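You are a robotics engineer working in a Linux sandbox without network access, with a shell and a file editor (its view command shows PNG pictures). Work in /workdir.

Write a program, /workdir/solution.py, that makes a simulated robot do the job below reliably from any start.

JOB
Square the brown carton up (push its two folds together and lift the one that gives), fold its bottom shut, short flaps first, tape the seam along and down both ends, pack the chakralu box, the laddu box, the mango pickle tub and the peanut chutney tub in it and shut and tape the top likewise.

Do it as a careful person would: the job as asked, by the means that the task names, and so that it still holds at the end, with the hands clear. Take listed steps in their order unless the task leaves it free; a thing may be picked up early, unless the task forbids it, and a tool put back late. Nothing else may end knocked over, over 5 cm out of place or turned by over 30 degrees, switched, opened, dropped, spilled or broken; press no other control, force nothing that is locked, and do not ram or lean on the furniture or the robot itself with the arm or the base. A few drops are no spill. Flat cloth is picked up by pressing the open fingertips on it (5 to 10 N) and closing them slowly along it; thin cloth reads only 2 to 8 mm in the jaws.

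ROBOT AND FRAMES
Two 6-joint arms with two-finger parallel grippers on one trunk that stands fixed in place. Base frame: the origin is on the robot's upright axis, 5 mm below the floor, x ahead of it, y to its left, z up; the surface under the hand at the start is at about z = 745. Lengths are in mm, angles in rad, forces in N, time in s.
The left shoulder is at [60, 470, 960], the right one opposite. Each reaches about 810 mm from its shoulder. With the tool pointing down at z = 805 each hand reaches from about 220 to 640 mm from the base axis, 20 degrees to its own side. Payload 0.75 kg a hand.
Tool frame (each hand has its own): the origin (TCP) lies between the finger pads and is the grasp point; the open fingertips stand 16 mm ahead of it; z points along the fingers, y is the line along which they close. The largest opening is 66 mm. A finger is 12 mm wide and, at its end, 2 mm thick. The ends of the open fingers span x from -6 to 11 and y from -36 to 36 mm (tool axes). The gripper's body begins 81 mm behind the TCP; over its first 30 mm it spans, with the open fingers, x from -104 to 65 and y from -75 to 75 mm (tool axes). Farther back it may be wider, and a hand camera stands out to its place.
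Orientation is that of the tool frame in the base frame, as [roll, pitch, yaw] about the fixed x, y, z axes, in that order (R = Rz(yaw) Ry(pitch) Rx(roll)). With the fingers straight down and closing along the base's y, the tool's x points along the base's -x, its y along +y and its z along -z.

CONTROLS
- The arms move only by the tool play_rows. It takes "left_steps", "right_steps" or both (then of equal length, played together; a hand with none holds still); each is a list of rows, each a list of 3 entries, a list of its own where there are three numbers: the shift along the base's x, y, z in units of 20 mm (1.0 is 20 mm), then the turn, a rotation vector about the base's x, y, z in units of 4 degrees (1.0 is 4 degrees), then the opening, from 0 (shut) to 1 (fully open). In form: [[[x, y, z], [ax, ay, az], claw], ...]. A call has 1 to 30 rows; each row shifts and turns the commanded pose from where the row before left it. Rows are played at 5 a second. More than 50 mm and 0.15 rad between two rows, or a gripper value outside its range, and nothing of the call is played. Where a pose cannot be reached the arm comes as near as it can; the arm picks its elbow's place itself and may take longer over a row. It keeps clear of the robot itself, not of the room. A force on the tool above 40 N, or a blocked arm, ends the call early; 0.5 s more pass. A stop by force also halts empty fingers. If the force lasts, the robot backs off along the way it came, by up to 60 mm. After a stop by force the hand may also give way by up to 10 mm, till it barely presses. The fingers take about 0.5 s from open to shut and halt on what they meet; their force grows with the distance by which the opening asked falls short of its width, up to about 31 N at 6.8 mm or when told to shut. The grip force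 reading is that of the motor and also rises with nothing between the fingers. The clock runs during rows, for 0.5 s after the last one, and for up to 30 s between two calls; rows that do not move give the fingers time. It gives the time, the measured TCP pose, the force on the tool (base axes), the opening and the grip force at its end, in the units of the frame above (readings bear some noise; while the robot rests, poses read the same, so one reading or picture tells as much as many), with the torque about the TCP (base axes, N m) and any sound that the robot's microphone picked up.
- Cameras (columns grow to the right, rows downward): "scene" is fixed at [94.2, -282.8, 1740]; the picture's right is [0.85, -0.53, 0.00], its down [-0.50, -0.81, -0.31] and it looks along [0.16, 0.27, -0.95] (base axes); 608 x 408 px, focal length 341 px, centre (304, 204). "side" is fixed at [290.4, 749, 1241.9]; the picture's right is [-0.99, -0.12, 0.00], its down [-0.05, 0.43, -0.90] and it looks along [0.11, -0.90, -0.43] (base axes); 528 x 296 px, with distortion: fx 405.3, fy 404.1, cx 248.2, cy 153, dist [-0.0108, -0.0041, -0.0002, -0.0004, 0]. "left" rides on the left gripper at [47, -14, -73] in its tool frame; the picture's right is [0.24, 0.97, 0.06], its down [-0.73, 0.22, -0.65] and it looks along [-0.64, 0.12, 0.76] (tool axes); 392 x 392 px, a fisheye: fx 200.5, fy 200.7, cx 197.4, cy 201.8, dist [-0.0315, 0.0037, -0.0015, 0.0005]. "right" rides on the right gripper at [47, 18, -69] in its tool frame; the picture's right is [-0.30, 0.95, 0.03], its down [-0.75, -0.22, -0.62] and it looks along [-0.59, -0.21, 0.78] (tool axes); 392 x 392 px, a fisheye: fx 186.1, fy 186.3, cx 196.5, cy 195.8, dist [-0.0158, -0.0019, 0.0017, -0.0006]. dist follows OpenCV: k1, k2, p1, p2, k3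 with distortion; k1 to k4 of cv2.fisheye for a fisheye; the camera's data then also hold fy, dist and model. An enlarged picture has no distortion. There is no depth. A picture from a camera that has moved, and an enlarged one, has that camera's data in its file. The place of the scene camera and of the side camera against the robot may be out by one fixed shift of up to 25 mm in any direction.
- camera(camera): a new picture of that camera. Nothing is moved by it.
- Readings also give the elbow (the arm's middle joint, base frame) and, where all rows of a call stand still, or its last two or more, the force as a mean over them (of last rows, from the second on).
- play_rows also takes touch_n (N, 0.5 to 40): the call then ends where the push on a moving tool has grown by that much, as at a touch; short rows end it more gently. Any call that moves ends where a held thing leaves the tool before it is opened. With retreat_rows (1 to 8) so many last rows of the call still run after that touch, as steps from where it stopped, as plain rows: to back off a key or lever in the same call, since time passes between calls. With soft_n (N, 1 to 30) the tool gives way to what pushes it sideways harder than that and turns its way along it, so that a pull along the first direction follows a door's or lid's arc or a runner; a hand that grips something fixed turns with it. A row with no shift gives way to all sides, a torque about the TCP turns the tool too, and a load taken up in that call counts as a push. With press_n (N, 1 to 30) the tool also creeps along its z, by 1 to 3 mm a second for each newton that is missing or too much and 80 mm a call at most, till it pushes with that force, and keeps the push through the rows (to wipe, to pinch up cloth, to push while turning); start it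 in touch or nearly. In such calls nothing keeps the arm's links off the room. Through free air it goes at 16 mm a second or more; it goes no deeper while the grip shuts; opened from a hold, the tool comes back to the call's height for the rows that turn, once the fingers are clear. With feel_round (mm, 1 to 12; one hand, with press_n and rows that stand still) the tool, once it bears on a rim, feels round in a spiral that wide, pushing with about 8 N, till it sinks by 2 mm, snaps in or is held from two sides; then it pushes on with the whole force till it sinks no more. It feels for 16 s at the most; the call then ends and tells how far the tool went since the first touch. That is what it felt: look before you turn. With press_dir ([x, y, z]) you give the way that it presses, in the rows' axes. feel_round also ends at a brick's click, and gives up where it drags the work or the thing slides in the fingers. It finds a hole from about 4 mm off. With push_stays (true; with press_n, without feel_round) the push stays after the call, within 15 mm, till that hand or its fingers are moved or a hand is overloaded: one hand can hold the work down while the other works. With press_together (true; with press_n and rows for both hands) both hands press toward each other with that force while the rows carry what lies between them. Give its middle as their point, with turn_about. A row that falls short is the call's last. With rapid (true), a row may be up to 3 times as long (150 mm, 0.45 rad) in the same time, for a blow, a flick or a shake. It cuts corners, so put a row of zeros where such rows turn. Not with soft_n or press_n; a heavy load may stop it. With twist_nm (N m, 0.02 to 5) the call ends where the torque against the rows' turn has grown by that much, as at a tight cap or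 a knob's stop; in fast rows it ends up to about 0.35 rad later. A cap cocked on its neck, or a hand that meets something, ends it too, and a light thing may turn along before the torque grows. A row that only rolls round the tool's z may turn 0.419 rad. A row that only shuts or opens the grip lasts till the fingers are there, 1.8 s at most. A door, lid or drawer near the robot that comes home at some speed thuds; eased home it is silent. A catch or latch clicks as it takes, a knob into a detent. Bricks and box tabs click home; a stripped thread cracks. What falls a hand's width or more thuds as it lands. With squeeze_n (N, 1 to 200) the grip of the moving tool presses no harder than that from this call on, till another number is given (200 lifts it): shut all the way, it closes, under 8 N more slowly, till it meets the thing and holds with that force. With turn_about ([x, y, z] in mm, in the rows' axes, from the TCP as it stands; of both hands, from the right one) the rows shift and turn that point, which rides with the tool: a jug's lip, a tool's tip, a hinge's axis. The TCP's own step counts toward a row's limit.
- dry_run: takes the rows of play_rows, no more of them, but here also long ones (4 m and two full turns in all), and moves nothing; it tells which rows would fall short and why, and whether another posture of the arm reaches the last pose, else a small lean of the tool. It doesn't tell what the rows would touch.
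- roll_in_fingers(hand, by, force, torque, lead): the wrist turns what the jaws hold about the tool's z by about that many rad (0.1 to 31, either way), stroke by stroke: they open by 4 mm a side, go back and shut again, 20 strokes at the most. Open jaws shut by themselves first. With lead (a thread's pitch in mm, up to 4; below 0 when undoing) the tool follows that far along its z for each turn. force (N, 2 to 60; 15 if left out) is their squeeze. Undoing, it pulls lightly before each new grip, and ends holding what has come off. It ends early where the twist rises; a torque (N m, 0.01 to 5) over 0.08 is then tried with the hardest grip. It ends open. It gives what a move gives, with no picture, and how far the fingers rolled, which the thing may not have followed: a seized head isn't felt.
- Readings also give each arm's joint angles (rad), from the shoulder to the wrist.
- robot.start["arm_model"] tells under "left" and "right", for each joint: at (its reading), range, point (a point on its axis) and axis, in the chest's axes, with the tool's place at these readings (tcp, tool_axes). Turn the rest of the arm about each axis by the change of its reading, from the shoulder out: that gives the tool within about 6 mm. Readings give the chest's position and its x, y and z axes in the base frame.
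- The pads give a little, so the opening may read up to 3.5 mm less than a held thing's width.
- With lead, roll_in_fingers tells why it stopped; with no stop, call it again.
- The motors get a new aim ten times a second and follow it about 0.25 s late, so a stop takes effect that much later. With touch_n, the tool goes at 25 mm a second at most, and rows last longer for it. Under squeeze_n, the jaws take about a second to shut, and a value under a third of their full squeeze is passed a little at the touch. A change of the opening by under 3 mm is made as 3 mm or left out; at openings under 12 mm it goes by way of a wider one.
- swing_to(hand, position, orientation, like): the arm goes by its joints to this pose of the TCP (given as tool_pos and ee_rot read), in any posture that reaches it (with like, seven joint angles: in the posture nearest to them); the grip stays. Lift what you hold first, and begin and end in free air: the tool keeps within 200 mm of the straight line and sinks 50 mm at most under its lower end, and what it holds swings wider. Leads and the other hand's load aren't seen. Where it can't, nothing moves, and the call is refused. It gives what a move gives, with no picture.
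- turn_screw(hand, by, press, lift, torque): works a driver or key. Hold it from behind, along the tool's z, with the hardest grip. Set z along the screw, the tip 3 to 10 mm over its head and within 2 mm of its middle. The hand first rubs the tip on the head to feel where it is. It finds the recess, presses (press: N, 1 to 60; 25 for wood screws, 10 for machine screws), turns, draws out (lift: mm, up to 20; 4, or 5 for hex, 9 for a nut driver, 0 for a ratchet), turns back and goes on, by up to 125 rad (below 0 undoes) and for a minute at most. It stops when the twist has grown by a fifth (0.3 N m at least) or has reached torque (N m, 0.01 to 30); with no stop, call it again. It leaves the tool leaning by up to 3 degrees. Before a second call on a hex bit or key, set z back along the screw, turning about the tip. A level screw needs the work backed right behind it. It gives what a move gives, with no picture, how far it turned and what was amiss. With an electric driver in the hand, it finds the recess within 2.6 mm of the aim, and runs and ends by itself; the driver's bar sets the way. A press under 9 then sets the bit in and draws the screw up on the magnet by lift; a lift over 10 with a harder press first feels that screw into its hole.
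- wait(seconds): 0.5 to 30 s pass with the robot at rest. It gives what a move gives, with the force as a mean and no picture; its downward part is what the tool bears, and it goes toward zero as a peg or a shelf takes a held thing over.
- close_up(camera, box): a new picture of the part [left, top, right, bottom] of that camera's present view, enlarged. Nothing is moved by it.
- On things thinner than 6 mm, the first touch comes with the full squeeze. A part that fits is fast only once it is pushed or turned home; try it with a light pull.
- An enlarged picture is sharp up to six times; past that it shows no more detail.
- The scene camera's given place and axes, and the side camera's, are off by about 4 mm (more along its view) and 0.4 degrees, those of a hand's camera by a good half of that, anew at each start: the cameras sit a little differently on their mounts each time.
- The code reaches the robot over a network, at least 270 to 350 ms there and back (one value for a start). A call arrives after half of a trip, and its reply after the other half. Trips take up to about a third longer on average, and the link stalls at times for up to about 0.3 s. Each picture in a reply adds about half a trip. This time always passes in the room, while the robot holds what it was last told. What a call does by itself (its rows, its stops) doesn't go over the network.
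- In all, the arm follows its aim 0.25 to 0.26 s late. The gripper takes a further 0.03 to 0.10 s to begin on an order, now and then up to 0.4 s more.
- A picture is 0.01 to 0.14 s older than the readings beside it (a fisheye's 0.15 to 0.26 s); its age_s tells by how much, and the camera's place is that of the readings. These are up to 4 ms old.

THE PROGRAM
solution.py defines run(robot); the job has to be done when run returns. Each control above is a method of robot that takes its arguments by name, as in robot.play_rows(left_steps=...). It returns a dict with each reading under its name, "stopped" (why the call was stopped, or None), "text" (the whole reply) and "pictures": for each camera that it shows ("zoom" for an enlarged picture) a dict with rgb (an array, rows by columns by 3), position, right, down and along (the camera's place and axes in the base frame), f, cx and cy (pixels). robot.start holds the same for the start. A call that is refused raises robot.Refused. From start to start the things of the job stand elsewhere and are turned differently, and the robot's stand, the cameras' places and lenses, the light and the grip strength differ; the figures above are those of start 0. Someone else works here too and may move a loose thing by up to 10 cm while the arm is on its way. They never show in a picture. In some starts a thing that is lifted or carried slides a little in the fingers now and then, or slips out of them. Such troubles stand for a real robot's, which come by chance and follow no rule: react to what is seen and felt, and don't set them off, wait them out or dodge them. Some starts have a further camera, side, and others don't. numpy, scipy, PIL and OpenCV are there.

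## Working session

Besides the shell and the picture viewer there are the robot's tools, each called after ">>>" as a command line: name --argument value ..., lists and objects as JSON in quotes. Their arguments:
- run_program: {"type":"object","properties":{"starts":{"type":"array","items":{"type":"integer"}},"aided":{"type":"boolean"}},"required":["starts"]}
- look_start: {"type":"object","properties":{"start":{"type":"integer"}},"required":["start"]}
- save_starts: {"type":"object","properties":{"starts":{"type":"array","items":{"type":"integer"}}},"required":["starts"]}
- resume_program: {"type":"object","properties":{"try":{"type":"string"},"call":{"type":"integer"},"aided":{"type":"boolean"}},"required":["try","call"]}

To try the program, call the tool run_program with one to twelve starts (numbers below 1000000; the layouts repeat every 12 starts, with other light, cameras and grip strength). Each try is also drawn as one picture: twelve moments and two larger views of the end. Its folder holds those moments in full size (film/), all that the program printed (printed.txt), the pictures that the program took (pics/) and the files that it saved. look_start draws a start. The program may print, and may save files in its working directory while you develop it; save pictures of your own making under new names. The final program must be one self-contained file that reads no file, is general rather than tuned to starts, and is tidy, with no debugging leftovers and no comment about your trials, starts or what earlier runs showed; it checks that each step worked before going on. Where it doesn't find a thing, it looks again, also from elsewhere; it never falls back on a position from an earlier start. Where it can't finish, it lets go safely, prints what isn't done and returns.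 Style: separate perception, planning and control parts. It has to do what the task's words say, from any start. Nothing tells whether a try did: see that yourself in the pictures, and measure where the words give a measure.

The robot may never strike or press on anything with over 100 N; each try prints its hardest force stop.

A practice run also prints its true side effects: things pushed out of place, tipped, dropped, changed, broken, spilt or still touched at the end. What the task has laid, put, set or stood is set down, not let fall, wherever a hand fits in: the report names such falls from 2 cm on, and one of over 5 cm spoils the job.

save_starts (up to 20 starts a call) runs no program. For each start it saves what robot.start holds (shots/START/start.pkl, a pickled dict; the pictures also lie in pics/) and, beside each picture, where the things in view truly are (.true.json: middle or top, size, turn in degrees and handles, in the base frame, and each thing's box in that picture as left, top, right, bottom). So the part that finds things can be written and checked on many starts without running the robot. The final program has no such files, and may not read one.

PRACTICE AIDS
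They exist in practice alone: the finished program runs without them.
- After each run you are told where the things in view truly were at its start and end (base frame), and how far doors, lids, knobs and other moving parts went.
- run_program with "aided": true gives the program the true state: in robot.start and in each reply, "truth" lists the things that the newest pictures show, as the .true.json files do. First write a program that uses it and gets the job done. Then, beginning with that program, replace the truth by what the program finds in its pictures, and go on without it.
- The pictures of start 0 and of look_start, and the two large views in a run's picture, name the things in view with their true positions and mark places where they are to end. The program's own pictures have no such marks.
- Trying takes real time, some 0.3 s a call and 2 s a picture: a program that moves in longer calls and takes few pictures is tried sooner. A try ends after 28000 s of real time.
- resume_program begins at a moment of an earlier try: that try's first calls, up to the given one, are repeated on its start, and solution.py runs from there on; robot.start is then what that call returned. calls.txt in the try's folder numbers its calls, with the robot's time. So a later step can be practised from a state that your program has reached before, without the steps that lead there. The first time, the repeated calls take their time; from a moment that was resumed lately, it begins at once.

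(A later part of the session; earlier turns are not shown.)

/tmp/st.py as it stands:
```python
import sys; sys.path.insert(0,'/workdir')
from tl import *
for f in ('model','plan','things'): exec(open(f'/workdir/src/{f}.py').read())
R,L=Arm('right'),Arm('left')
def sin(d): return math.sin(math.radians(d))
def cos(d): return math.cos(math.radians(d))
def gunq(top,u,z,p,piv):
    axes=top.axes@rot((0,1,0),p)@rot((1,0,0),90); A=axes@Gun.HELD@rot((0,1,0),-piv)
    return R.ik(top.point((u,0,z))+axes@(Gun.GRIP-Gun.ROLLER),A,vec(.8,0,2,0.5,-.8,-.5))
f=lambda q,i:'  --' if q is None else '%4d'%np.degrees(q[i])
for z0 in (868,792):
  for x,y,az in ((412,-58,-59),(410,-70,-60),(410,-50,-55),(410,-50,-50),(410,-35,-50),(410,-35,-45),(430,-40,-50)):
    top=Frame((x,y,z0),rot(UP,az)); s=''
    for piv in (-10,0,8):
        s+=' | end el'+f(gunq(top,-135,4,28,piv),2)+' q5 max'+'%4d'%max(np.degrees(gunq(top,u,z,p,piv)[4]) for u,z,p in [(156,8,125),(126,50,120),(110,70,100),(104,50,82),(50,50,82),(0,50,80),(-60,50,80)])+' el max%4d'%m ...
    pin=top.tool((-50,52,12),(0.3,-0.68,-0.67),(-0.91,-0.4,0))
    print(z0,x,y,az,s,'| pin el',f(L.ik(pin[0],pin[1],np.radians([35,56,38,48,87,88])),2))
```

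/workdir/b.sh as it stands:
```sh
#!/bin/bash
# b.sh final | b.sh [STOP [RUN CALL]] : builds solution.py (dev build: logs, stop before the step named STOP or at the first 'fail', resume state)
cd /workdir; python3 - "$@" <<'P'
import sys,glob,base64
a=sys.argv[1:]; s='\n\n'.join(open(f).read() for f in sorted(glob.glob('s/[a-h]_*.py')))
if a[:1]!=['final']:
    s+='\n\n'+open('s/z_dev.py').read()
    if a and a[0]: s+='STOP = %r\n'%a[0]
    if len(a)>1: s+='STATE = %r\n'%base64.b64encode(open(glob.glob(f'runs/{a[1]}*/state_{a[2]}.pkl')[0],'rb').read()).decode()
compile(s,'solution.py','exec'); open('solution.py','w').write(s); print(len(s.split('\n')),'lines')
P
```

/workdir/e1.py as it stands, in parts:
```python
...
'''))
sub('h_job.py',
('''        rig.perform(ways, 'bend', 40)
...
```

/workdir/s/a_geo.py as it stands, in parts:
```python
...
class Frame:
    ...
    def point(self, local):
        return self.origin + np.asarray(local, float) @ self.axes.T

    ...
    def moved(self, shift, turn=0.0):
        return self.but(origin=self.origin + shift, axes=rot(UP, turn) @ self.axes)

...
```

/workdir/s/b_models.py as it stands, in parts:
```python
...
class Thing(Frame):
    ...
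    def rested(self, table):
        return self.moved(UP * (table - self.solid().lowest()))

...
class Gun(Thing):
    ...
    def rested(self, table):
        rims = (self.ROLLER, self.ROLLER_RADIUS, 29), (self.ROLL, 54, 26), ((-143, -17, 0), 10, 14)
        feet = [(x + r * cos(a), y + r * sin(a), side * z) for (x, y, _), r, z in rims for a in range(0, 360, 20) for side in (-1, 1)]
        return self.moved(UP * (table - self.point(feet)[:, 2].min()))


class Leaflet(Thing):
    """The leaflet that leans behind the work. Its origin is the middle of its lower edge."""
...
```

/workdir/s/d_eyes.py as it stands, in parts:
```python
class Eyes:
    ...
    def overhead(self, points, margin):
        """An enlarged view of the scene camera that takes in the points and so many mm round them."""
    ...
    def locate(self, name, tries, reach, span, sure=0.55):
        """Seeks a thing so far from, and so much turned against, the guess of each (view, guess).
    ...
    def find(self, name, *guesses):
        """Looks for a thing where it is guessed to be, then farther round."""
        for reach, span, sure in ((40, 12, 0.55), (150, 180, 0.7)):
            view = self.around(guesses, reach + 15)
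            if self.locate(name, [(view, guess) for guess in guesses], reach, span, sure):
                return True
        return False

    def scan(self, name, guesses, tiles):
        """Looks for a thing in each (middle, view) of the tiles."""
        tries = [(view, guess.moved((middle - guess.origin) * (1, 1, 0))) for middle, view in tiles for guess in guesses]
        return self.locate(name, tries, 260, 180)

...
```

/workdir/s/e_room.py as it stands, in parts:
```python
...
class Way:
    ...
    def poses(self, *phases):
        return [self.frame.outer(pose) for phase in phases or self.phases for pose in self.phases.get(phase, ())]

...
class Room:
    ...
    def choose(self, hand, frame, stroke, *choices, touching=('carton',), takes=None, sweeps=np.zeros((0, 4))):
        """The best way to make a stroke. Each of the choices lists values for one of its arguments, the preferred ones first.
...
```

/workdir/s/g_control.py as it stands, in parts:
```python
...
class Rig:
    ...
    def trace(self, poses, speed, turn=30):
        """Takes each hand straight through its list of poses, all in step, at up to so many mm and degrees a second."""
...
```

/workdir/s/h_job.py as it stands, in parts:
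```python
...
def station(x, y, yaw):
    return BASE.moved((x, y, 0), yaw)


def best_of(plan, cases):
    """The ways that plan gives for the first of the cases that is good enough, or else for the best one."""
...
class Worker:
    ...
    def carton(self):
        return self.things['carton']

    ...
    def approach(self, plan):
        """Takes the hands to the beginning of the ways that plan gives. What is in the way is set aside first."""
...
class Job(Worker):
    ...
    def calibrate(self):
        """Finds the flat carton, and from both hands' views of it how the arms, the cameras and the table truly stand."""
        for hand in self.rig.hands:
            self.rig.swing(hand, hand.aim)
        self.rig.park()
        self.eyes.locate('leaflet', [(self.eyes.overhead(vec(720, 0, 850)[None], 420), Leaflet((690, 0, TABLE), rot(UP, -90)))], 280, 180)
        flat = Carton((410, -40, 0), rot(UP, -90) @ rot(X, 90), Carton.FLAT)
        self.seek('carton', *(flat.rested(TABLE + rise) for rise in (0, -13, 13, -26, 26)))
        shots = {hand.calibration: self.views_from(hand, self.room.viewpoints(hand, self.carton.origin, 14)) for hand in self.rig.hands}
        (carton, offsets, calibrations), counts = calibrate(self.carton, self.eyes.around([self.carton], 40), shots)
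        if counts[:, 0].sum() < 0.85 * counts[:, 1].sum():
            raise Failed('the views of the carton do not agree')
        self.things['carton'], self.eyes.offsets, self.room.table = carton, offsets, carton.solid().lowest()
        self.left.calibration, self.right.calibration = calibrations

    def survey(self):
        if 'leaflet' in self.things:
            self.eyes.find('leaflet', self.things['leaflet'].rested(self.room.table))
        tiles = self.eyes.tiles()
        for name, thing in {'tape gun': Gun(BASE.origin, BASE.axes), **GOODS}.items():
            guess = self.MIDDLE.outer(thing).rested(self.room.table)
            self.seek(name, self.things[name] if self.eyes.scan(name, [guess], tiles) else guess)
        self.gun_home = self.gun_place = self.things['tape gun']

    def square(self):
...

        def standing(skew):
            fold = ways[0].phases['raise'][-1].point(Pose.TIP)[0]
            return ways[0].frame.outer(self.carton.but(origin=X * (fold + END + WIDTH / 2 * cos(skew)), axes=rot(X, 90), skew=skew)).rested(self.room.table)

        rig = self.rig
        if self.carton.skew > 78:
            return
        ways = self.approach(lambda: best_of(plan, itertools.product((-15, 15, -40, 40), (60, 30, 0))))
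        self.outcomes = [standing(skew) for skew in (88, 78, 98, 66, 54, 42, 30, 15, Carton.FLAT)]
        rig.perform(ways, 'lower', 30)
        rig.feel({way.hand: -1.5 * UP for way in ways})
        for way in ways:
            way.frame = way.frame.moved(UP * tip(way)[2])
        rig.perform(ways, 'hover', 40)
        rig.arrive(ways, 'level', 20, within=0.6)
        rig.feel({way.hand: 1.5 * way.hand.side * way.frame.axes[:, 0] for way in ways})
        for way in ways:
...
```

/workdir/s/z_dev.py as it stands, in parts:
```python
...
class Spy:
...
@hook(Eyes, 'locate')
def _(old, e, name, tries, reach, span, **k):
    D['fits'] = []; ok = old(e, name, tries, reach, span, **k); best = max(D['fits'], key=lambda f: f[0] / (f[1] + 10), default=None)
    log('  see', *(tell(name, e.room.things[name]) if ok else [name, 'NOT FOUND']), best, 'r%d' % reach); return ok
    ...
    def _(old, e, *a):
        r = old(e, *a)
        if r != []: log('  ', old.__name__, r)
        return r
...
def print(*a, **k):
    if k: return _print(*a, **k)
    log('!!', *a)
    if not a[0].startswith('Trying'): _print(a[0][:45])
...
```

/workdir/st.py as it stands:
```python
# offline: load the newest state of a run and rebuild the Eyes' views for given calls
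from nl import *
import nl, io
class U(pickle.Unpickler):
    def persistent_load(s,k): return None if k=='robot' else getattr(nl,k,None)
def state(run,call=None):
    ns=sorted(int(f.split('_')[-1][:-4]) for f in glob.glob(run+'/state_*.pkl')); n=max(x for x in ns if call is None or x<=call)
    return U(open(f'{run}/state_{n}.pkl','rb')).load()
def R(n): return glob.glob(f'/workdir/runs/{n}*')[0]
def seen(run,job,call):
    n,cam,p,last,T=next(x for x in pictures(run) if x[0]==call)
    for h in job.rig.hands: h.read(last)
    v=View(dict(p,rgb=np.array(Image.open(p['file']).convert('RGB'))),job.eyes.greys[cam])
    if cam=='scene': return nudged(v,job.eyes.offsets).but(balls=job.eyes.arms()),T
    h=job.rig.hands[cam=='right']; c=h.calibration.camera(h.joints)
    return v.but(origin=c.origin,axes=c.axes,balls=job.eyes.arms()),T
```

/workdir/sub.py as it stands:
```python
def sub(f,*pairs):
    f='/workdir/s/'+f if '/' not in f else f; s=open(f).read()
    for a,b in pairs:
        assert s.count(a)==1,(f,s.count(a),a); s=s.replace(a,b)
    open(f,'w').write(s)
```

>>> resume_program --try "097_start71" --call 197 --aided true

```text
start 71: the program crashed; ended at 435 s after 9 calls; force stops 0; side effects: none; picture: runs/099_start71/film.png
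truly, at the start (base frame, mm): brown carton middle [446.0, 51.0, 744.0], turned -79.0 degrees; chakralu box middle [569.0, 262.0, 762.0], turned -157.0 degrees; brown carton inside top [402.0, 43.0, 820.0], turned -79.0 degrees; laddu box middle [435.0, 315.0, 760.0], turned -155.0 degrees; mango pickle tub middle [531.0, -264.0, 761.0], turned -56.0 degrees; peanut chutney tub middle [350.0, -313.0, 761.0], turned -83.0 degrees; brown carton back bottom flap middle [386.0, -113.0, 753.0], turned to 0.0 degrees (shut 90.0, open 0.0); brown carton back wall middle [474.0, -96.0, 753.0], turned to 178.0 degrees (shut 90.0, open 0.0); brown carton back top flap middle [561.0, -80.0, 753.0], turned to 0.0 degrees (shut 90.0, open 0.0); brown carton front bottom flap middle [359.0, 35.0, 744.0], turned to 0.0 degrees (shut 90.0, open 0.0); brown carton left bottom flap middle [356.0, 70.0, 750.0], turned to 0.0 degrees (shut 90.0, open 0.0); brown carton left wall middle [440.0, 85.0, 750.0], turned to 2.0 degrees (shut 90.0, open 0.0); brown carton front top flap middle [533.0, 67.0, 744.0], turned to 0.0 degrees (shut 90.0, open 0.0); brown carton left top flap middle [523.0, 101.0, 750.0], turned to 0.0 degrees (shut 90.0, open 0.0); red tape gun middle [482.0, -432.0, 771.0], turned -3.0 degrees
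truly, at the end (base frame, mm): brown carton middle [435.0, 196.0, 744.0], turned -86.0 degrees; chakralu box middle [577.0, 333.0, 762.0], turned 153.0 degrees; brown carton inside top [391.0, 193.0, 820.0], turned -86.0 degrees; laddu box middle [436.0, 336.0, 760.0], turned -176.0 degrees; mango pickle tub middle [612.0, -309.0, 761.0], turned -56.0 degrees; peanut chutney tub middle [350.0, -313.0, 761.0], turned -83.0 degrees; brown carton left bottom flap middle [347.0, 249.0, 800.0], turned to 0.0 degrees (shut 90.0, open 0.0); red tape gun middle [482.0, -432.0, 771.0], turned -3.0 degrees; brown carton left wall middle [431.0, 255.0, 800.0], turned to 45.5 degrees (shut 90.0, open 0.0)
truly, parts that move: brown carton back bottom flap turns from 90 (shut) to 0 (open) degrees: 0 at the start, 0 to 0 on the way, 0 at the end; brown carton back wall turns from 90 (shut) to 0 (open) degrees: 178 at the start, 93.4 to 178 on the way, 134.5 at the end; brown carton back top flap turns from 90 (shut) to 0 (open) degrees: 0 at the start, 0 to 0 on the way, 0 at the end; brown carton front bottom flap turns from 90 (shut) to 0 (open) degrees: 0 at the start, 0 to 0 on the way, 0 at the end; brown carton left bottom flap turns from 90 (shut) to 0 (open) degrees: 0 at the start, 0 to 0 on the way, 0 at the end; brown carton left wall turns from 90 (shut) to 0 (open) degrees: 2 at the start, 2 to 86.6 on the way, 45.5 at the end; brown carton front top flap turns from 90 (shut) to 0 (open) degrees: 0 at the start, 0 to 0 on the way, 0 at the end; brown carton left top flap turns from 90 (shut) to 0 (open) degrees: 0 at the start, 0 to 1 on the way, 1 at the end
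Traceback (most recent call last):
  File "solution.py", line 2184, in run
    try: job.do()
         ~~~~~~^^
  File "solution.py", line 2195, in do
    job.recover(); _do(job)
    ~~~~~~~~~~~^^
  File "solution.py", line 2083, in <lambda>
    old = getattr(cls, name); new = lambda *a, **k: fn(old, *a, **k); new.__name__ = name; setattr(cls, name, new)
                                                    ~~^^^^^^^^^^^^^^
  File "solution.py", line 2177, in _
    old(job)
    ~~~^^^^^
  File "solution.py", line 1780, in recover
    self.find_carton()
    ~~~~~~~~~~~~~~~~^^
  File "solution.py", line 1502, in find_carton
    self.seek('carton', *self.outcomes or [self.carton])
    ~~~~~~~~~^^^^^^^^^^^^^^^^^^^^^^^^^^^^^^^^^^^^^^^^^^^
  File "solution.py", line 1485, in seek
    if self.eyes.find(name, *guesses):
       ~~~~~~~~~~~~~~^^^^^^^^^^^^^^^^
  File "solution.py", line 720, in find
    if self.locate(name, [(view, guess) for guess in guesses], reach, span, sure):
       ~~~~~~~~~~~^^^^^^^^^^^^^^^^^^^^^^^^^^^^^^^^^^^^^^^^^^^^^^^^^^^^^^^^^^^^^^^
  File "solution.py", line 2083, in <lambda>
    old = getattr(cls, name); new = lambda *a, **k: fn(old, *a, **k); new.__name__ = name; setattr(cls, name, new)
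                                                    ~~^^^^^^^^^^^^^^
TypeError: _() takes 6 positional arguments but 7 were given
```

```bash
cd /workdir && python3 - <<'E'
import sys; sys.path.insert(0,'/workdir')
from sub import sub
sub('z_dev.py',("def _(old, e, name, tries, reach, span, **k):","def _(old, e, name, tries, reach, span, *a, **k):"),("ok = old(e, name, tries, reach, span, **k)","ok = old(e, name, tries, reach, span, *a, **k)"))
sub('d_eyes.py',('''    def scan(self, name''','''    def find_leaflet(self, table):
        """Looks for the leaflet behind the work. It matters only as something to keep clear of."""
        guess = Leaflet((690, 0, table), rot(UP, -90))
        self.locate('leaflet', [(self.overhead(vec(720, 0, 850)[None], 420), guess)], 280, 180, sure=0.35)

    def scan(self, name'''))
sub('h_job.py',("        self.eyes.locate('leaflet', [(self.eyes.overhead(vec(720, 0, 850)[None], 420), Leaflet((690, 0, TABLE), rot(UP, -90)))], 280, 180)\n","        self.eyes.find_leaflet(TABLE)\n"),
("""        if 'leaflet' in self.things:
            self.eyes.find('leaflet', self.things['leaflet'].rested(self.room.table))
""","        self.eyes.find_leaflet(self.room.table)\n"))
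E
tail -8 solution.py > /tmp/tail.py; ./b.sh 'short flaps' 097_start71 140; tail -7 /tmp/tail.py >> solution.py; tail -8 solution.py | cut -c1-100
```

```text
2194 lines
STATE = 'gASV0RoAAAAAAACMA0pvYpRRKYGUfZQojANyaWeUjANSaWeUUSmBlH2UKIwFcm9ib3SUaAdRjAVoZWFyZJSMAJSMBWh
_do = Job.do
def do(job):
    c = job.carton
    job.outcomes = [c.but(skew=s, origin=vec(462, -17 - 75 * cos(s), 0)).rested(job.room.table) for 
    for h in job.rig.hands: h.read(D['spy'].start); h.aim = h.joints; h.grip = 0.0; job.rig.swing(h,
    job.recover(); _do(job)
Job.do = do
```

>>> resume_program --try "097_start71" --call 197 --aided true

```text
start 71: the program ran to its end; ended at 521 s after 70 calls; force stops 0; side effects: none; picture: runs/100_start71/film.png
truly, at the start (base frame, mm): brown carton middle [446.0, 51.0, 744.0], turned -79.0 degrees; chakralu box middle [569.0, 262.0, 762.0], turned -157.0 degrees; brown carton inside top [402.0, 43.0, 820.0], turned -79.0 degrees; laddu box middle [435.0, 315.0, 760.0], turned -155.0 degrees; mango pickle tub middle [531.0, -264.0, 761.0], turned -56.0 degrees; peanut chutney tub middle [350.0, -313.0, 761.0], turned -83.0 degrees; brown carton back bottom flap middle [386.0, -113.0, 753.0], turned to 0.0 degrees (shut 90.0, open 0.0); brown carton back wall middle [474.0, -96.0, 753.0], turned to 178.0 degrees (shut 90.0, open 0.0); brown carton back top flap middle [561.0, -80.0, 753.0], turned to 0.0 degrees (shut 90.0, open 0.0); brown carton front bottom flap middle [359.0, 35.0, 744.0], turned to 0.0 degrees (shut 90.0, open 0.0); brown carton left bottom flap middle [356.0, 70.0, 750.0], turned to 0.0 degrees (shut 90.0, open 0.0); brown carton left wall middle [440.0, 85.0, 750.0], turned to 2.0 degrees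 (shut 90.0, open 0.0); brown carton front top flap middle [533.0, 67.0, 744.0], turned to 0.0 degrees (shut 90.0, open 0.0); brown carton left top flap middle [523.0, 101.0, 750.0], turned to 0.0 degrees (shut 90.0, open 0.0); red tape gun middle [482.0, -432.0, 771.0], turned -3.0 degrees
truly, at the end (base frame, mm): brown carton middle [435.0, 196.0, 744.0], turned -86.0 degrees; chakralu box middle [577.0, 333.0, 762.0], turned 153.0 degrees; brown carton inside top [391.0, 193.0, 820.0], turned -86.0 degrees; laddu box middle [436.0, 336.0, 760.0], turned -176.0 degrees; mango pickle tub middle [612.0, -309.0, 761.0], turned -56.0 degrees; peanut chutney tub middle [350.0, -313.0, 761.0], turned -83.0 degrees; brown carton left bottom flap middle [347.0, 249.0, 800.0], turned to 0.0 degrees (shut 90.0, open 0.0); red tape gun middle [482.0, -432.0, 771.0], turned -3.0 degrees; brown carton left wall middle [431.0, 255.0, 800.0], turned to 45.5 degrees (shut 90.0, open 0.0)
truly, parts that move: brown carton back bottom flap turns from 90 (shut) to 0 (open) degrees: 0 at the start, 0 to 0 on the way, 0 at the end; brown carton back wall turns from 90 (shut) to 0 (open) degrees: 178 at the start, 178 to 178 on the way, 178 at the end; brown carton back top flap turns from 90 (shut) to 0 (open) degrees: 0 at the start, 0 to 0 on the way, 0 at the end; brown carton front bottom flap turns from 90 (shut) to 0 (open) degrees: 0 at the start, 0 to 0 on the way, 0 at the end; brown carton left bottom flap turns from 90 (shut) to 0 (open) degrees: 0 at the start, 0 to 0 on the way, 0 at the end; brown carton left wall turns from 90 (shut) to 0 (open) degrees: 2 at the start, 2 to 45.5 on the way, 45.5 at the end; brown carton front top flap turns from 90 (shut) to 0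 (open) degrees: 0 at the start, 0 to 0 on the way, 0 at the end; brown carton left top flap turns from 90 (shut) to 0 (open) degrees: 0 at the start, 0 to 0 on the way, 0 at the end
Not done: square the carton up; fold the bott
```

```bash
cd /workdir && head -24 runs/100_start71/log.txt | cut -c1-200; sed -n 75,208p s/f_strokes.py
```

```text
#149   see carton NOT FOUND [29, 202] r40
#150   see carton NOT FOUND [162, 234] r150
#156   see carton [445.  144.1 800.3] -85.9 roll 90 skew 45 [177, 186] r260
#157   see carton [444.9 144.  800.2] -86.0 roll 90 skew 45 [176, 186] r40
#158    moved_things ['chakralu box', 'laddu box', 'mango pickle tub']
#159   see chakralu box NOT FOUND [10, 62] r40
#160   see chakralu [583.9 333.9 763. ] -27.1 | err [6.9 0.9 1. ] -0.1 tilt 0 [90, 90] r150
#161   see laddu box NOT FOUND [26, 82] r40
#162   see laddu [442.6 337.2 762. ] 4.4 | err [6.6 1.2 2. ] 0.4 tilt 0 [64, 65] r150
#163   see mango pickle tub NOT FOUND [0, 66] r40
#164   see mango [ 617.  -308.6  762.4] -57.5 | err [5.  0.4 1.4] 0.0 tilt 0 [66, 66] r150
#164 == square the carton up t 433.9 wall 65 cpu 35
#164 !! Trying to square the carton up: the right hand has no room or reach for squaring.
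#169   see carton [444.9 144.1 800.1] -85.9 roll 90 skew 45 [192, 203] r40
#170 !! Trying to square the carton up: the right hand has no room or reach for squaring.
#175   see carton [444.9 144.  800.1] -85.9 roll 90 skew 45 [193, 203] r40
#176 !! Trying to square the carton up: the right hand has no room or reach for squaring.
#181   see carton [444.9 144.  800.2] -85.9 roll 90 skew 45 [192, 203] r40
#182 !! Trying to square the carton up: the right hand has no room or reach for squaring.
#187   see carton [444.9 144.1 800.1] -85.9 roll 90 skew 45 [192, 203] r40
#188 !! Trying to square the carton up: the right hand has no room or reach for squaring.
#193   see carton [444.9 144.  800.2] -85.9 roll 90 skew 45 [192, 203] r40
#194 !! Trying to square the carton up: the right hand has no room or reach for squaring.
#199   see carton [444.9 144.  800.1] -85.9 roll 90 skew 45 [193, 203] r40

def wedging_the_short_flaps():
    """The open fingers go down between the short flaps' edges; that holds these down, and the carton by them."""
    def pose(z, grip):
        return fingertips((0, -29, z), (0, 0.1, -1), X, grip)

    return {'ready': [pose(110, 0.9)], 'lower': [pose(60, 0.9)], 'wedge': [pose(21, 0.9)], 'leave': [pose(150, 0.4)]}


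def folding_the_far_flap(sign, sway):
    def pose(angle, off=0):
        v, z = beside_flap(FAR, angle, 62, 4.8 + off)
        return fingertips((-80, v, z), (0.8, np.interp(angle, [0, 60], [-0.25, 0]) + sway, -0.6), (0, sign, 0))

    return {'ready': [pose(0, 15)], 'fold': [pose(angle) for angle in range(0, 91, 10)] + [pose(90, -15)],
            'leave': [pose(angle) for angle in (90, 75, 60, 45)] + [pose(45, 20)]}


def folding_the_near_flap(sign):
    def pose(angle, off=0):
        v, z = beside_flap(NEAR, angle, np.interp(angle, [10, 45], [35, 62]), 6.8 + off)
        return fingertips((-50, -v, z), (0, 0.6, -0.8), (sign, 0, 0), 1.0)

    return {'ready': [pose(0, 15)], 'touch': [pose(0)], 'fold': [pose(angle) for angle in range(10, 91, 10)] + [pose(90, -15)],
            'leave': [pose(angle) for angle in (90, 75, 60, 45)] + [pose(45, 25)]}


def bracing_the_far_wall(sign, sway):
    def pose(gap):
        return fingertips((-50, SIDE + 1 + gap, 43), (0.72, sway, -0.55), (0, sign, 0))

    return {'ready': [pose(20)], 'touch': [pose(0)], 'leave': [pose(20)]}


def holding_the_flaps_down(sign, sway):
    """First a finger presses on each long flap. Once these are taped at the other end, the hand presses beside the seam."""
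    def both(z, grip):
        return fingertips((-75, 0, z), rot(UP, sway) @ vec(0.9, 0, -0.43), rot(UP, sway) @ Y * sign, grip)

    def beside(z):
        return fingertips((-45, 55, z), (0.54, -0.6, -0.58), (0.6 * sign, 0.54 * sign, 0))

    return {'ready': [both(120, 0.8)], 'hold': [both(80, 0.8), both(60, 0.6), both(10, 0.5)],
            'give way': [both(85, 0.5), beside(78), beside(12)], 'leave': [beside(85)]}


GUN_GRASP = Pose((-44, -17, -5), tool_axes((0.8, 0, -1), -Y), 0.7)
GUN_TOWS = [Pose((x, -17, 0), tool_axes((*lean, -1), closing), 0.7) for x, *lean in
            ((-75, 0, 0), (-110, 0.2, 0), (-135, 0.5, 0), (-80, -0.5, 0), (-90, 0, 0.3), (-90, 0, -0.3)) for closing in (-Y, Y)]


def taping(gun, pitch):
    """The roller of the gun, which is told in the tool's frame, goes up the right wall, along the seam and down the left wall.
    The lower the gun's pitch is there, the less force the tape needs."""
    def pose(u, z, pitch, force_u=0.0, force_z=0.0):
        axes, roller = rot(Y, pitch) @ rot(X, 90) @ gun.axes.T, gun.point(Gun.ROLLER)
        return Pose(vec(u, 0, z) - axes @ roller, axes, 0.0).but(push=(roller, vec(force_u, 0, force_z) @ axes))

    wall, top = END + Gun.ROLLER_RADIUS, LONG_HINGE + CARD / 2 + Gun.ROLLER_RADIUS
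    return {'ready': [pose(wall + 22, 5, 138)], 'right end': [pose(wall + 3, z, 140) for z in (1, 18, 36)],
            'first half': [pose(wall + 8, 60, 135), pose(118, top + 16, 112), pose(106, top + 12, 84)] + [pose(u, top, 82, 0.7, 5) for u in (102, 102, 102, 75, 45)],
            'second half': [pose(u, top, 80, 0.7, 5) for u in (20, -10, -40, -70, -102, -102, -102)],
            'corner': [pose(-110, top + 3, 78), pose(-wall - 8, top + 3, 55), pose(-wall - 16, 48, 32)],
            'left end': [pose(-wall - 3, z, pitch) for z in (38, 24, 14, 7, 0)],
            'cut': [pose(-wall - 12, 12, 30), pose(-wall - 20, 30, 45), pose(-wall - 20, 130, 70)]}


def lifting_the_gun(sign, turn, ahead, across):
    """Told in the gun's frame. The gun is rolled upright on the table before it is lifted, so that it does not pivot in the fingers."""
    lift = []
    for roll in range(0, 91, 10):
        axes = rot(UP, turn * roll / 90) @ rot(Y, 20 * sin(roll)) @ rot(X, sign * roll)
        gun = Gun(GUN_GRASP.origin + vec(ahead, across, 0) * roll / 90 - axes @ GUN_GRASP.origin, axes)
        lift.append(gun.rested(3 * max(0, roll - 70) - 29).outer(GUN_GRASP).but(grip=0.0))
    return {'ready': [GUN_GRASP.moved(UP * 80)], 'over': [GUN_GRASP.moved(UP * 50)], 'reach': [GUN_GRASP], 'lift': lift}


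def laying_the_gun_down(gun, table, goal, spot, roll, turn, lift, lean, sign):
    """Told in the frame of the gun. Held at this spot, it is taken to the goal and rolled over there till it is past its balance."""
    def pose(share, rise, tilt):
        axes = rot(UP, turn * share) @ level @ rot(Y, 15 * tilt) @ rot(X, roll * tilt) @ level.T @ gun.axes
        stage = Gun(gun.point(spot) * (1 - share) + goal.point(spot) * share - axes @ spot, axes)
        return gun.inner(stage.rested(table + rise)).outer(grasp).but(grip=0.0)

    level, up = rot(UP, gun.yaw), gun.axes[2]
    grasp = gun.inner(Pose(gun.point(spot), level @ tool_axes((lean, 0, -1), sign * Y), 1.0 if spot[0] > 0 else 0.8))
    carry = [pose(share, lift, 0) for share in (0.25, 0.5, 0.75, 1)] + [pose(1, 0, tilt) for tilt in np.linspace(0, 1, 6)]
    return {'ready': [grasp.moved(up * 70)], 'over': [grasp.moved(up * 48)], 'reach': [grasp], 'lift': [pose(0, 0, 0), pose(0, lift, 0)],
            'carry': carry, 'leave': [carry[-1].moved(-70 * carry[-1].axes[:, 2]).but(grip=grasp.grip)]}


def grasp_of(good, turn, lean=26):
    """Told in the good's frame. The tool leans, so that in the carton its camera passes over a long flap."""
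    return BASE.moved(0, turn).outer(Pose((0, -4 if good.is_tub else 4, good.size[2] / 2 + 3), rot(X, lean) @ tool_axes(-UP, -X), 1.0))


def grasps_of(thing, leans=(26,)):
    if isinstance(thing, Gun):
        return GUN_TOWS
    return [grasp_of(thing, turn, lean) for lean in leans for turn in (range(0, 360, 30) if thing.is_tub else (90, -90))]


def picking_up(grasp):
    return {'ready': [grasp.moved(UP * 65)], 'over': [grasp.moved(UP * 24)], 'reach': [grasp], 'lift': [grasp.moved(UP * z).but(grip=0.0) for z in (0, 50)]}


def shifting(goal, lift, grasp):
    """Told in the frame of the thing that is shifted to the goal."""
    there = goal.outer(grasp)
    shut = [pose.but(grip=0.0) for pose in (grasp, grasp.moved(UP * lift), there.moved(UP * lift), there)]
    return {'ready': [grasp.moved(UP * 70)], 'over': [grasp.moved(UP * 36)], 'reach': [grasp], 'lift': shut[:2], 'carry': shut[2:],
            'leave': [there.moved(UP * 60)]}


def slot_for(good, column, row):
    return vec(66 * column, row * min(36, WIDTH / 2 - good.size[0] / 2 - 4), good.size[2] / 2 - SHORT_HINGE)


def free_slots(good, packed):
    """The places in the carton, as (column, row), where none of the packed goods lies. Boxes belong at the ends, tubs between them."""
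    slots = [(column, row) for row in (1, -1) for column in (1, -1, 0)
             if all(other.solid().distance(slot_for(good, column, row)) > 0.3 * good.size[0] for other in packed)]
    return [slot for slot in slots if good.is_tub == (slot[0] == 0)] or slots


def putting_in(good, side, column, row):
    """To get to an end column, the fingers reach in under the short flap."""
    poses = []
    for share, u, v, z in ((0, 51, 20, 190), (0, 46, 20, 150), (0.3, 32, 3, 95), (0.8, 12, 0, 45), (1, 1, 0, 15), (1, 0, 0, 0)):
        axes = rot(Y, -18 * share * column if column else side * (10 * share - 14)) @ rot(UP, -90 * row)
        rest = CARD * (abs(column) - 0.5) - SHORT_HINGE + np.abs(axes[2]) @ good.size / 2
        middle = *(slot_for(good, column, row)[:2] - (column * u, row * v)), rest + z
        poses.append(Frame(middle, axes).outer(grasp_of(good, 90)).but(grip=0.0))
    return {'ready': poses[:1], 'lower': poses}
```

```bash
cd /workdir && python3 - <<'E'
import sys; sys.path.insert(0,'/workdir')
from sub import sub
sub('d_eyes.py',("(150, 180, 0.7)","(150, 180, 0.78)"))
sub('h_job.py',("""        ways = self.approach(lambda: best_of(plan, itertools.product((-15, 15, -40, 40), (60, 30, 0))))
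""","""        cases = [*itertools.product((-15, 15, -40, 40), (60, 30, 0)), *itertools.product((-15, -40), [self.carton.origin[1] + 40])]
        ways = self.approach(lambda: best_of(plan, cases))
"""))
E
./b.sh 'fail|short flaps' 097_start71 140; tail -7 /tmp/tail.py | sed 's/job.recover();/job.find_carton(); job.look_round();/' >> solution.py
```

```text
2195 lines
```

>>> resume_program --try "097_start71" --call 197 --aided true

```text
start 71: the program ran to its end; ended at 470 s after 19 calls; force stops 0; side effects: none; picture: runs/101_start71/film.png
truly, at the start (base frame, mm): brown carton middle [446.0, 51.0, 744.0], turned -79.0 degrees; chakralu box middle [569.0, 262.0, 762.0], turned -157.0 degrees; brown carton inside top [402.0, 43.0, 820.0], turned -79.0 degrees; laddu box middle [435.0, 315.0, 760.0], turned -155.0 degrees; mango pickle tub middle [531.0, -264.0, 761.0], turned -56.0 degrees; peanut chutney tub middle [350.0, -313.0, 761.0], turned -83.0 degrees; brown carton back bottom flap middle [386.0, -113.0, 753.0], turned to 0.0 degrees (shut 90.0, open 0.0); brown carton back wall middle [474.0, -96.0, 753.0], turned to 178.0 degrees (shut 90.0, open 0.0); brown carton back top flap middle [561.0, -80.0, 753.0], turned to 0.0 degrees (shut 90.0, open 0.0); brown carton front bottom flap middle [359.0, 35.0, 744.0], turned to 0.0 degrees (shut 90.0, open 0.0); brown carton left bottom flap middle [356.0, 70.0, 750.0], turned to 0.0 degrees (shut 90.0, open 0.0); brown carton left wall middle [440.0, 85.0, 750.0], turned to 2.0 degrees (shut 90.0, open 0.0); brown carton front top flap middle [533.0, 67.0, 744.0], turned to 0.0 degrees (shut 90.0, open 0.0); brown carton left top flap middle [523.0, 101.0, 750.0],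 turned to 0.0 degrees (shut 90.0, open 0.0); red tape gun middle [482.0, -432.0, 771.0], turned -3.0 degrees
truly, at the end (base frame, mm): chakralu box middle [577.0, 333.0, 762.0], turned 153.0 degrees; brown carton inside top [391.0, 193.0, 820.0], turned -86.0 degrees; laddu box middle [436.0, 336.0, 760.0], turned -176.0 degrees; mango pickle tub middle [612.0, -309.0, 761.0], turned -56.0 degrees; peanut chutney tub middle [350.0, -313.0, 761.0], turned -83.0 degrees; brown carton left bottom flap middle [347.0, 249.0, 800.0], turned to 0.0 degrees (shut 90.0, open 0.0); red tape gun middle [482.0, -432.0, 771.0], turned -3.0 degrees; brown carton left wall middle [431.0, 255.0, 800.0], turned to 45.5 degrees (shut 90.0, open 0.0)
truly, parts that move: brown carton back bottom flap turns from 90 (shut) to 0 (open) degrees: 0 at the start, 0 to 0 on the way, 0 at the end; brown carton back wall turns from 90 (shut) to 0 (open) degrees: 178 at the start, 178 to 178 on the way, 178 at the end; brown carton back top flap turns from 90 (shut) to 0 (open) degrees: 0 at the start, 0 to 0 on the way, 0 at the end; brown carton front bottom flap turns from 90 (shut) to 0 (open) degrees: 0 at the start, 0 to 0 on the way, 0 at the end; brown carton left bottom flap turns from 90 (shut) to 0 (open) degrees: 0 at the start, 0 to 0 on the way, 0 at the end; brown carton left wall turns from 90 (shut) to 0 (open) degrees: 2 at the start, 2 to 45.5 on the way, 45.5 at the end; brown carton front top flap turns from 90 (shut) to 0 (open) degrees: 0 at the start, 0 to 0 on the way, 0 at the end; brown carton left top flap turns from 90 (shut) to 0 (open) degrees: 0 at the start, 0 to 0 on the way, 0 at the end
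```

```bash
cd /workdir && tail -n +12 runs/101_start71/log.txt | head -50 | cut -c1-200
```

```text
#159 !! Trying to square the carton up: the left hand has no room or reach for squaring.
#159 == end t 434.6 wall 62
```

```bash
cd /workdir && cat > t34.py <<'E'
from st import *
job,n,_=state(R('101_start71')); c0=job.carton
old=Way.hemmed
def hem(w,g): old(w,g); w.why=getattr(w,'why',{})|{k.split()[0]:round(float(x)) for k,x in g.items() if x<8}; W.add(w)
Way.hemmed=hem
for y in (144,80,0,-200):
  c=c0.moved((0,y-144,0))
  wall=station(*c.point(-WIDTH/2*vec(cos(c.skew),sin(c.skew),0))[:2],c.yaw).moved(UP*job.room.table)
  for v,drift in ((-15,y+40),(-40,y+40),(15,y+40),(-15,y-20)):
    for h in job.rig.hands:
        W=set()
        try: job.room.choose(h,wall,squaring,[-h.side],[c.skew],[v],[drift],[0],(-1,1),touching=('carton','table')); r='ok'
        except NoRoom: r='NO'
        print(y,v,drift,h.name,r,[(w.why,round(w.ease,2),np.degrees(w.path[:,4]).round()[[0,5,-1]].tolist()) for w in W][:2])
E
python3 t34.py | cut -c1-220
```

```text
144 -15 184 left ok [({'laddu': -23}, 0.35, [46.0, 40.0, 43.0]), ({'laddu': -23}, 0.35, [-43.0, -38.0, -40.0])]
144 -15 184 right ok [({}, np.float64(0.29), [48.0, 45.0, 63.0]), ({}, np.float64(0.15), [-45.0, -43.0, -60.0])]
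144 -40 184 left ok [({'laddu': -12}, np.float64(0.04), [-42.0, -36.0, -38.0]), ({'laddu': -10}, np.float64(0.04), [44.0, 38.0, 40.0])]
144 -40 184 right ok [({}, 0.35, [44.0, 42.0, 60.0]), ({}, np.float64(0.15), [-42.0, -40.0, -58.0])]
144 15 184 left ok [({'laddu': -23}, 0.35, [-46.0, -40.0, -43.0]), ({'laddu': -23}, 0.35, [49.0, 43.0, 46.0])]
144 15 184 right ok [({}, np.float64(0.03), [-50.0, -48.0, -64.0]), ({}, np.float64(0.03), [52.0, 50.0, 66.0])]
144 -15 124 left ok [({'laddu': -23}, np.float64(0.16), [46.0, 40.0, 46.0]), ({'laddu': -23}, np.float64(0.15), [-44.0, -38.0, -44.0])]
144 -15 124 right NO []
80 -15 120 left ok [({'laddu': 0}, 0.35, [-40.0, -34.0, -40.0]), ({'laddu': 0}, 0.35, [43.0, 37.0, 43.0])]
80 -15 120 right ok [({}, np.float64(0.15), [-45.0, -43.0, -60.0]), ({}, np.float64(0.32), [47.0, 45.0, 62.0])]
80 -40 120 left ok [({'laddu': 0}, np.float64(0.05), [40.0, 34.0, 40.0]), ({'laddu': 0}, 0.35, [-37.0, -32.0, -37.0])]
80 -40 120 right ok [({}, np.float64(0.15), [-42.0, -40.0, -57.0]), ({}, 0.35, [44.0, 42.0, 59.0])]
80 15 120 left ok [({'laddu': 0}, 0.35, [-43.0, -37.0, -43.0]), ({'laddu': 0}, 0.35, [46.0, 40.0, 46.0])]
80 15 120 right ok [({}, np.float64(0.08), [-49.0, -47.0, -64.0]), ({}, np.float64(0.08), [51.0, 49.0, 66.0])]
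80 -15 60 left ok [({'laddu': -3}, np.float64(0.11), [42.0, 37.0, 45.0]), ({'laddu': -3}, np.float64(0.1), [-40.0, -35.0, -43.0])]
80 -15 60 right NO []
0 -15 40 left NO [({'carton': -12}, 0.35, [-36.0, -31.0, -39.0]), ({'carton': -12}, 0.35, [39.0, 34.0, 42.0])]
0 -15 40 right ok [({}, np.float64(0.15), [-47.0, -44.0, -59.0]), ({}, 0.35, [49.0, 46.0, 61.0])]
0 -40 40 left NO [({'carton': -12}, 0.35, [37.0, 32.0, 40.0]), ({'carton': -12}, 0.35, [-34.0, -29.0, -37.0])]
0 -40 40 right ok [({}, np.float64(0.15), [-44.0, -42.0, -56.0]), ({}, 0.35, [46.0, 44.0, 59.0])]
0 15 40 left NO [({'carton': -12}, 0.35, [43.0, 37.0, 45.0]), ({'carton': -12}, 0.35, [-40.0, -34.0, -42.0])]
0 15 40 right ok [({}, np.float64(0.13), [-50.0, -48.0, -63.0]), ({}, np.float64(0.13), [52.0, 50.0, 65.0])]
0 -15 -20 left NO [({'laddu': 1, 'carton': -12}, 0.35, [-36.0, -31.0, -43.0]), ({'laddu': 1, 'carton': -12}, 0.35, [39.0, 34.0, 45.0])]
0 -15 -20 right NO [({}, np.float64(-0.3), [49.0, 46.0, 62.0]), ({}, np.float64(-0.3), [49.0, 46.0, 62.0])]
-200 -15 -160 left NO [({'carton': -12}, np.float64(0.29), [-41.0, -35.0, -38.0]), ({'carton': -12}, np.float64(0.28), [44.0, 39.0, 41.0])]
-200 -15 -160 right ok [({'tape': -14}, np.float64(0.15), [-58.0, -55.0, -58.0]), ({'tape': -14}, np.float64(0.15), [-58.0, -55.0, -58.0])]
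-200 -40 -160 left NO [({'carton': -12}, np.float64(0.34), [-38.0, -32.0, -36.0]), ({'carton': -12}, np.float64(0.33), [41.0, 35.0, 38.0])]
-200 -40 -160 right ok [({'tape': -12}, np.float64(0.15), [-56.0, -53.0, -55.0]), ({'tape': -12}, np.float64(0.15), [-56.0, -53.0, -55.0])]
-200 15 -160 left NO [({'carton': -12}, np.float64(0.23), [-45.0, -40.0, -41.0]), ({'carton': -12}, np.float64(0.22), [48.0, 43.0, 44.0])]
-200 15 -160 right ok [({'tape': 6}, np.float64(0.15), [-60.0, -58.0, -61.0]), ({'tape': 6}, np.float64(0.15), [-60.0, -58.0, -61.0])]
-200 -15 -220 left NO [({'laddu': 1, 'carton': -12}, np.float64(0.29), [-41.0, -35.0, -41.0]), ({'laddu': 1, 'carton': -12}, np.float64(0.28), [44.0, 39.0, 44.0])]
-200 -15 -220 right NO [({'tape': -14}, np.float64(-0.04), [60.0, 57.0, 60.0]), ({'tape': -14}, np.float64(-0.04), [60.0, 57.0, 60.0])]
```

```bash
cd /workdir && ./b.sh 'far flap' 097_start71 140; cat >> solution.py <<'E'
_perf = Rig.perform
def perf(rig, ways, phase, *a):
    if phase == 'bend' and not D.get('slipped'):
        D['slipped'] = 1; w = ways[1]; p = w.poses('hold')[0]
        rig.trace({w.hand: [p.moved(UP * 12), p.moved(UP * 12 + w.frame.axes[:, 0] * 10), p.moved(-UP * 6 + w.frame.axes[:, 0] * 40), p.moved(-UP * 30 + w.frame.axes[:, 0] * 130), p.moved(-UP * 70 + w.frame.axes[:, 0] * 130), p.moved(-UP * 60 + w.frame.axes[:, 0] * 60), p.moved(-UP * 20)]}, 60)
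    _perf(rig, ways, phase, *a)
Rig.perform = perf
E
```

```text
2195 lines
```

>>> resume_program --try "097_start71" --call 140 --aided true

```text
start 71: the program ran to its end; ended at 677 s after 143 calls; force stops 0; side effects: none; picture: runs/102_start71/film.png
truly, at the start (base frame, mm): brown carton middle [446.0, 51.0, 744.0], turned -79.0 degrees; chakralu box middle [569.0, 262.0, 762.0], turned -157.0 degrees; brown carton inside top [402.0, 43.0, 820.0], turned -79.0 degrees; laddu box middle [435.0, 315.0, 760.0], turned -155.0 degrees; mango pickle tub middle [531.0, -264.0, 761.0], turned -56.0 degrees; peanut chutney tub middle [350.0, -313.0, 761.0], turned -83.0 degrees; brown carton back bottom flap middle [386.0, -113.0, 753.0], turned to 0.0 degrees (shut 90.0, open 0.0); brown carton back wall middle [474.0, -96.0, 753.0], turned to 178.0 degrees (shut 90.0, open 0.0); brown carton back top flap middle [561.0, -80.0, 753.0], turned to 0.0 degrees (shut 90.0, open 0.0); brown carton front bottom flap middle [359.0, 35.0, 744.0], turned to 0.0 degrees (shut 90.0, open 0.0); brown carton left bottom flap middle [356.0, 70.0, 750.0], turned to 0.0 degrees (shut 90.0, open 0.0); brown carton left wall middle [440.0, 85.0, 750.0], turned to 2.0 degrees (shut 90.0, open 0.0); brown carton front top flap middle [533.0, 67.0, 744.0], turned to 0.0 degrees (shut 90.0, open 0.0); brown carton left top flap middle [523.0, 101.0, 750.0], turned to 0.0 degrees (shut 90.0, open 0.0); red tape gun middle [482.0, -432.0, 771.0], turned -3.0 degrees
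truly, at the end (base frame, mm): brown carton middle [352.0, -152.0, 868.0], turned -58.0 degrees; chakralu box middle [569.0, 262.0, 762.0], turned -157.0 degrees; brown carton inside top [417.0, -111.0, 913.0], turned -58.0 degrees; laddu box middle [435.0, 315.0, 760.0], turned -155.0 degrees; mango pickle tub middle [612.0, -309.0, 761.0], turned -56.0 degrees; peanut chutney tub middle [350.0, -313.0, 761.0], turned -83.0 degrees; red tape gun middle [482.0, -432.0, 771.0], turned -3.0 degrees; brown carton front bottom flap middle [352.0, -152.0, 957.0], turned to 0.1 degrees (shut 90.0, open 0.0)
truly, parts that move: brown carton back bottom flap turns from 90 (shut) to 0 (open) degrees: 0 at the start, 0 to 0 on the way, 0 at the end; brown carton back wall turns from 90 (shut) to 0 (open) degrees: 178 at the start, 45 to 178 on the way, 90.6 at the end; brown carton back top flap turns from 90 (shut) to 0 (open) degrees: 0 at the start, 0 to 0.8 on the way, 0.8 at the end; brown carton front bottom flap turns from 90 (shut) to 0 (open) degrees: 0 at the start, 0 to 0.1 on the way, 0.1 at the end; brown carton left bottom flap turns from 90 (shut) to 0 (open) degrees: 0 at the start, 0 to 129 on the way, 77.9 at the end; brown carton left wall turns from 90 (shut) to 0 (open) degrees: 2 at the start, 2 to 135 on the way, 89.4 at the end; brown carton front top flap turns from 90 (shut) to 0 (open) degrees: 0 at the start, 0 to 0.6 on the way, 0.1 at the end; brown carton left top flap turns from 90 (shut) to 0 (open) degrees: 0 at the start, 0 to 0 on the way, 0 at the end
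```

```bash
cd /workdir && tail -n +14 runs/102_start71/log.txt | head -70 | cut -c1-180
```

```text
#172      hover l [ 1.2 -2.  -0.4] F11 w0 r [-0.9 -1.  -1.4] F15 w0 | c [460. -23. 748.] -79 90 tip -0 sk 2 [0, 0, 0, 0]
#173      level l [-0.3 -0.5 -1.2] F11 w0 r [-1.2  0.4 -0.9] F12 w0 | c [460. -23. 748.] -79 90 tip -0 sk 2 [0, 0, 0, 0]
#184      feel l [ 5.  -8.2 -0.7] F20 r [ 0.9  7.1 -0.1] F11
#185      squeeze l [2.9 6.  4.7] F26 w0 r [2.  3.4 3.6] F24 w0 | c [464. -26. 755.] -80 90 tip -1 sk 7 [0, 0, 0, 0]
#186      lift l [2.4 3.6 2.5] F18 w0 r [-3.3  2.4  8.3] F9 w0 | c [463. -17. 794.] -79 90 tip -1 sk 40 [0, 0, 0, 0]
#187      raise l [-1.8  1.9 -1.6] F15 w0 r [3.2 1.5 0.8] F14 w0 | c [462. -17. 820.] -79 90 tip 0 sk 84 [0, 0, 0, 0]
#188      hold r [-1.   2.7 15.2] F22 w0 | c [462. -15. 820.] -79 90 tip 0 sk 86 [0, 0, 0, 0]
#189      give way l [0.3 1.  1.4] F12 w0 | c [462. -14. 820.] -79 90 tip 0 sk 86 [0, 0, 0, 0]
#193      bend r [-0.4  0.   0.7] F13 w0 | c [453.   7. 792.] -84 90 tip -0 sk 38 [0, 0, 0, 0]
#193 !! Trying to square the carton up: the fingertips slid off the raised fold.
#199   see carton [458.2   6.5 793.5] -84.1 roll 90 skew 38 [201, 203] r40
#203  at ['lower', 'hover', 'level'] l {'laddu': 8} 0.35 r  0.31
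#204      lower l [ 0.3 -1.3 -1. ] F7 w0 r [-1.4 -1.3 -0.5] F8 w0 | c [453.   7. 792.] -84 90 tip -0 sk 38 [0, 0, 0, 0]
#211      feel l [-0.   0.2 -6.5] F25 r [ 0.  -0.2 -4.3] F24
#212      hover l [ 0.9 -0.4  0.9] F13 w0 r [-1.4 -0.2 -0.3] F7 w0 | c [453.   7. 792.] -84 90 tip -0 sk 38 [0, 0, 0, 0]
#213      level l [-1.6 -0.2 -1.8] F11 w0 r [ 0.3  1.2 -0. ] F11 w0 | c [453.   7. 792.] -84 90 tip -0 sk 38 [0, 0, 0, 0]
#224      feel l [ 2.9 -7.7 -0.4] F21 r [1.9 7.1 1.3] F15
#225      squeeze l [3.5 0.7 3.2] F17 w0 r [-6.1  0.3  9.6] F11 w0 | c [455.  -4. 801.] -84 90 tip -1 sk 46 [0, 0, 0, 0]
#226      lift l [ 4.4 -0.1  2.6] F13 w0 r [-3.6  1.4  8.4] F15 w0 | c [455.  -5. 798.] -84 90 tip -1 sk 44 [0, 0, 0, 0]
#227      raise l [-1.7 -1.4 -1.3] F14 w0 r [1.5 0.2 1.4] F15 w0 | c [455.  -3. 820.] -83 90 tip 0 sk 84 [0, 0, 0, 0]
#228      hold r [-4.6  1.1 15.7] F21 w0 | c [454.   1. 820.] -83 90 tip 0 sk 87 [0, 0, 0, 0]
#229      give way l [-0.  -1.   2.6] F13 w0 | c [455.   1. 820.] -83 90 tip 0 sk 87 [0, 0, 0, 0]
#231      bend r [-5.5  1.  14.6] F15 w0 | c [453.  18. 820.] -83 90 tip 0 sk 100 [0, 0, 0, 0]
#232      bend on r [ 0.1  2.5 10. ] F21 w0 | c [450.  66. 798.] -83 90 tip 0 sk 135 [0, 0, 0, 0]
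#235      leave r [-0.8 -0.7 -0.8] F6 w0 | c [455.  19. 820.] -84 90 tip -0 sk 88 [0, 0, 0, 0]
#237   see carton [460.9  17.8 821.9] -84.1 roll 90 skew 88 [202, 202] r40
#237 == fold the bottom's short flaps t 517.1 wall 166 cpu 4
#244  at ['press', 'carry', 'leave'] r  0.34 l  0.35
#245      press r [ 9.4 -9.9  0.3] F20 w66 l [ 7.5 10.6 -0.9] F23 w66 | c [464.  18. 820.] -84 90 tip 0 sk 90 [0, 0, 0, 0]
#247      carry r [ 11.7 -13.9   2.7] F18 w66 l [2.7 4.7 3.7] F19 w66 | c [417. -34. 869.] -69 0 tip 1 sk 88 [0, 0, 0, 0]
#248      leave r [-0.7  1.2  1. ] F14 w66 l [ 0.7 -0.7  1.9] F13 w66 | c [412. -30. 868.] -69 0 tip -0 sk 88 [0, 0, 0, 0]
#249   see carton [417.1 -32.6 869.8] -68.5 roll 0 skew 88 | err [ 5.5 -2.1  1.8] 0.6 roll 0 tip -0 skew 88 [[0, 0, 0, 0], [-1, 0, 0, 0]] [184, 215] r40
#260  at ['press', 'carry', 'leave'] r  0.26 l  0.35
#261      press r [  9.8 -13.    0.2] F22 w66 l [ 0.9  4.8 -1.6] F28 w66 | c [417. -35. 868.] -69 0 tip -0 sk 90 [0, 0, 0, 0]
#262      carry r [  7.8 -15.3   0.6] F15 w66 l [-3.   1.3 -1.8] F6 w66 | c [ 418. -116.  868.] -58 0 tip 0 sk 89 [0, 0, 0, 0]
#263      leave r [-1.   1.4  0.8] F17 w66 l [-1.7 -1.3  1.3] F12 w66 | c [ 416. -111.  868.] -58 0 tip 0 sk 90 [0, 0, 0, 0]
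#264   see carton [ 419.2 -112.9  869.8] -56.8 roll 0 skew 89 | err [ 3.6 -1.5  1.8] 0.8 roll 0 tip 0 skew 90 [[0, 0, 0, 0], [-1, 0, 0, 0]] [163, 206] r40
#273  at ['fold', 'leave'] l  0.35 r  0.25
#275      fold l [ 3.2 -0.4  5.6] F12 w0 r [-6.3  0.9  4.2] F8 w0 | c [ 416. -111.  868.] -58 0 tip 0 sk 89 [0, 130, 0, 127]
#277      leave l [0.3 0.8 1.5] F16 w0 r [-2.2 -0.8 -1.2] F6 w0 | c [ 417. -112.  868.] -58 0 tip 0 sk 89 [0, 80, 0, 78]
#282   see carton [ 420.  -113.2  869.8] -57.6 roll 0 skew 88 [161, 215] r40
#283    flap_angles [82, 78]
#283 == fold the bottom's far flap t 675.5 wall 270 cpu 6
#283 == end t 675.5 wall 270
```

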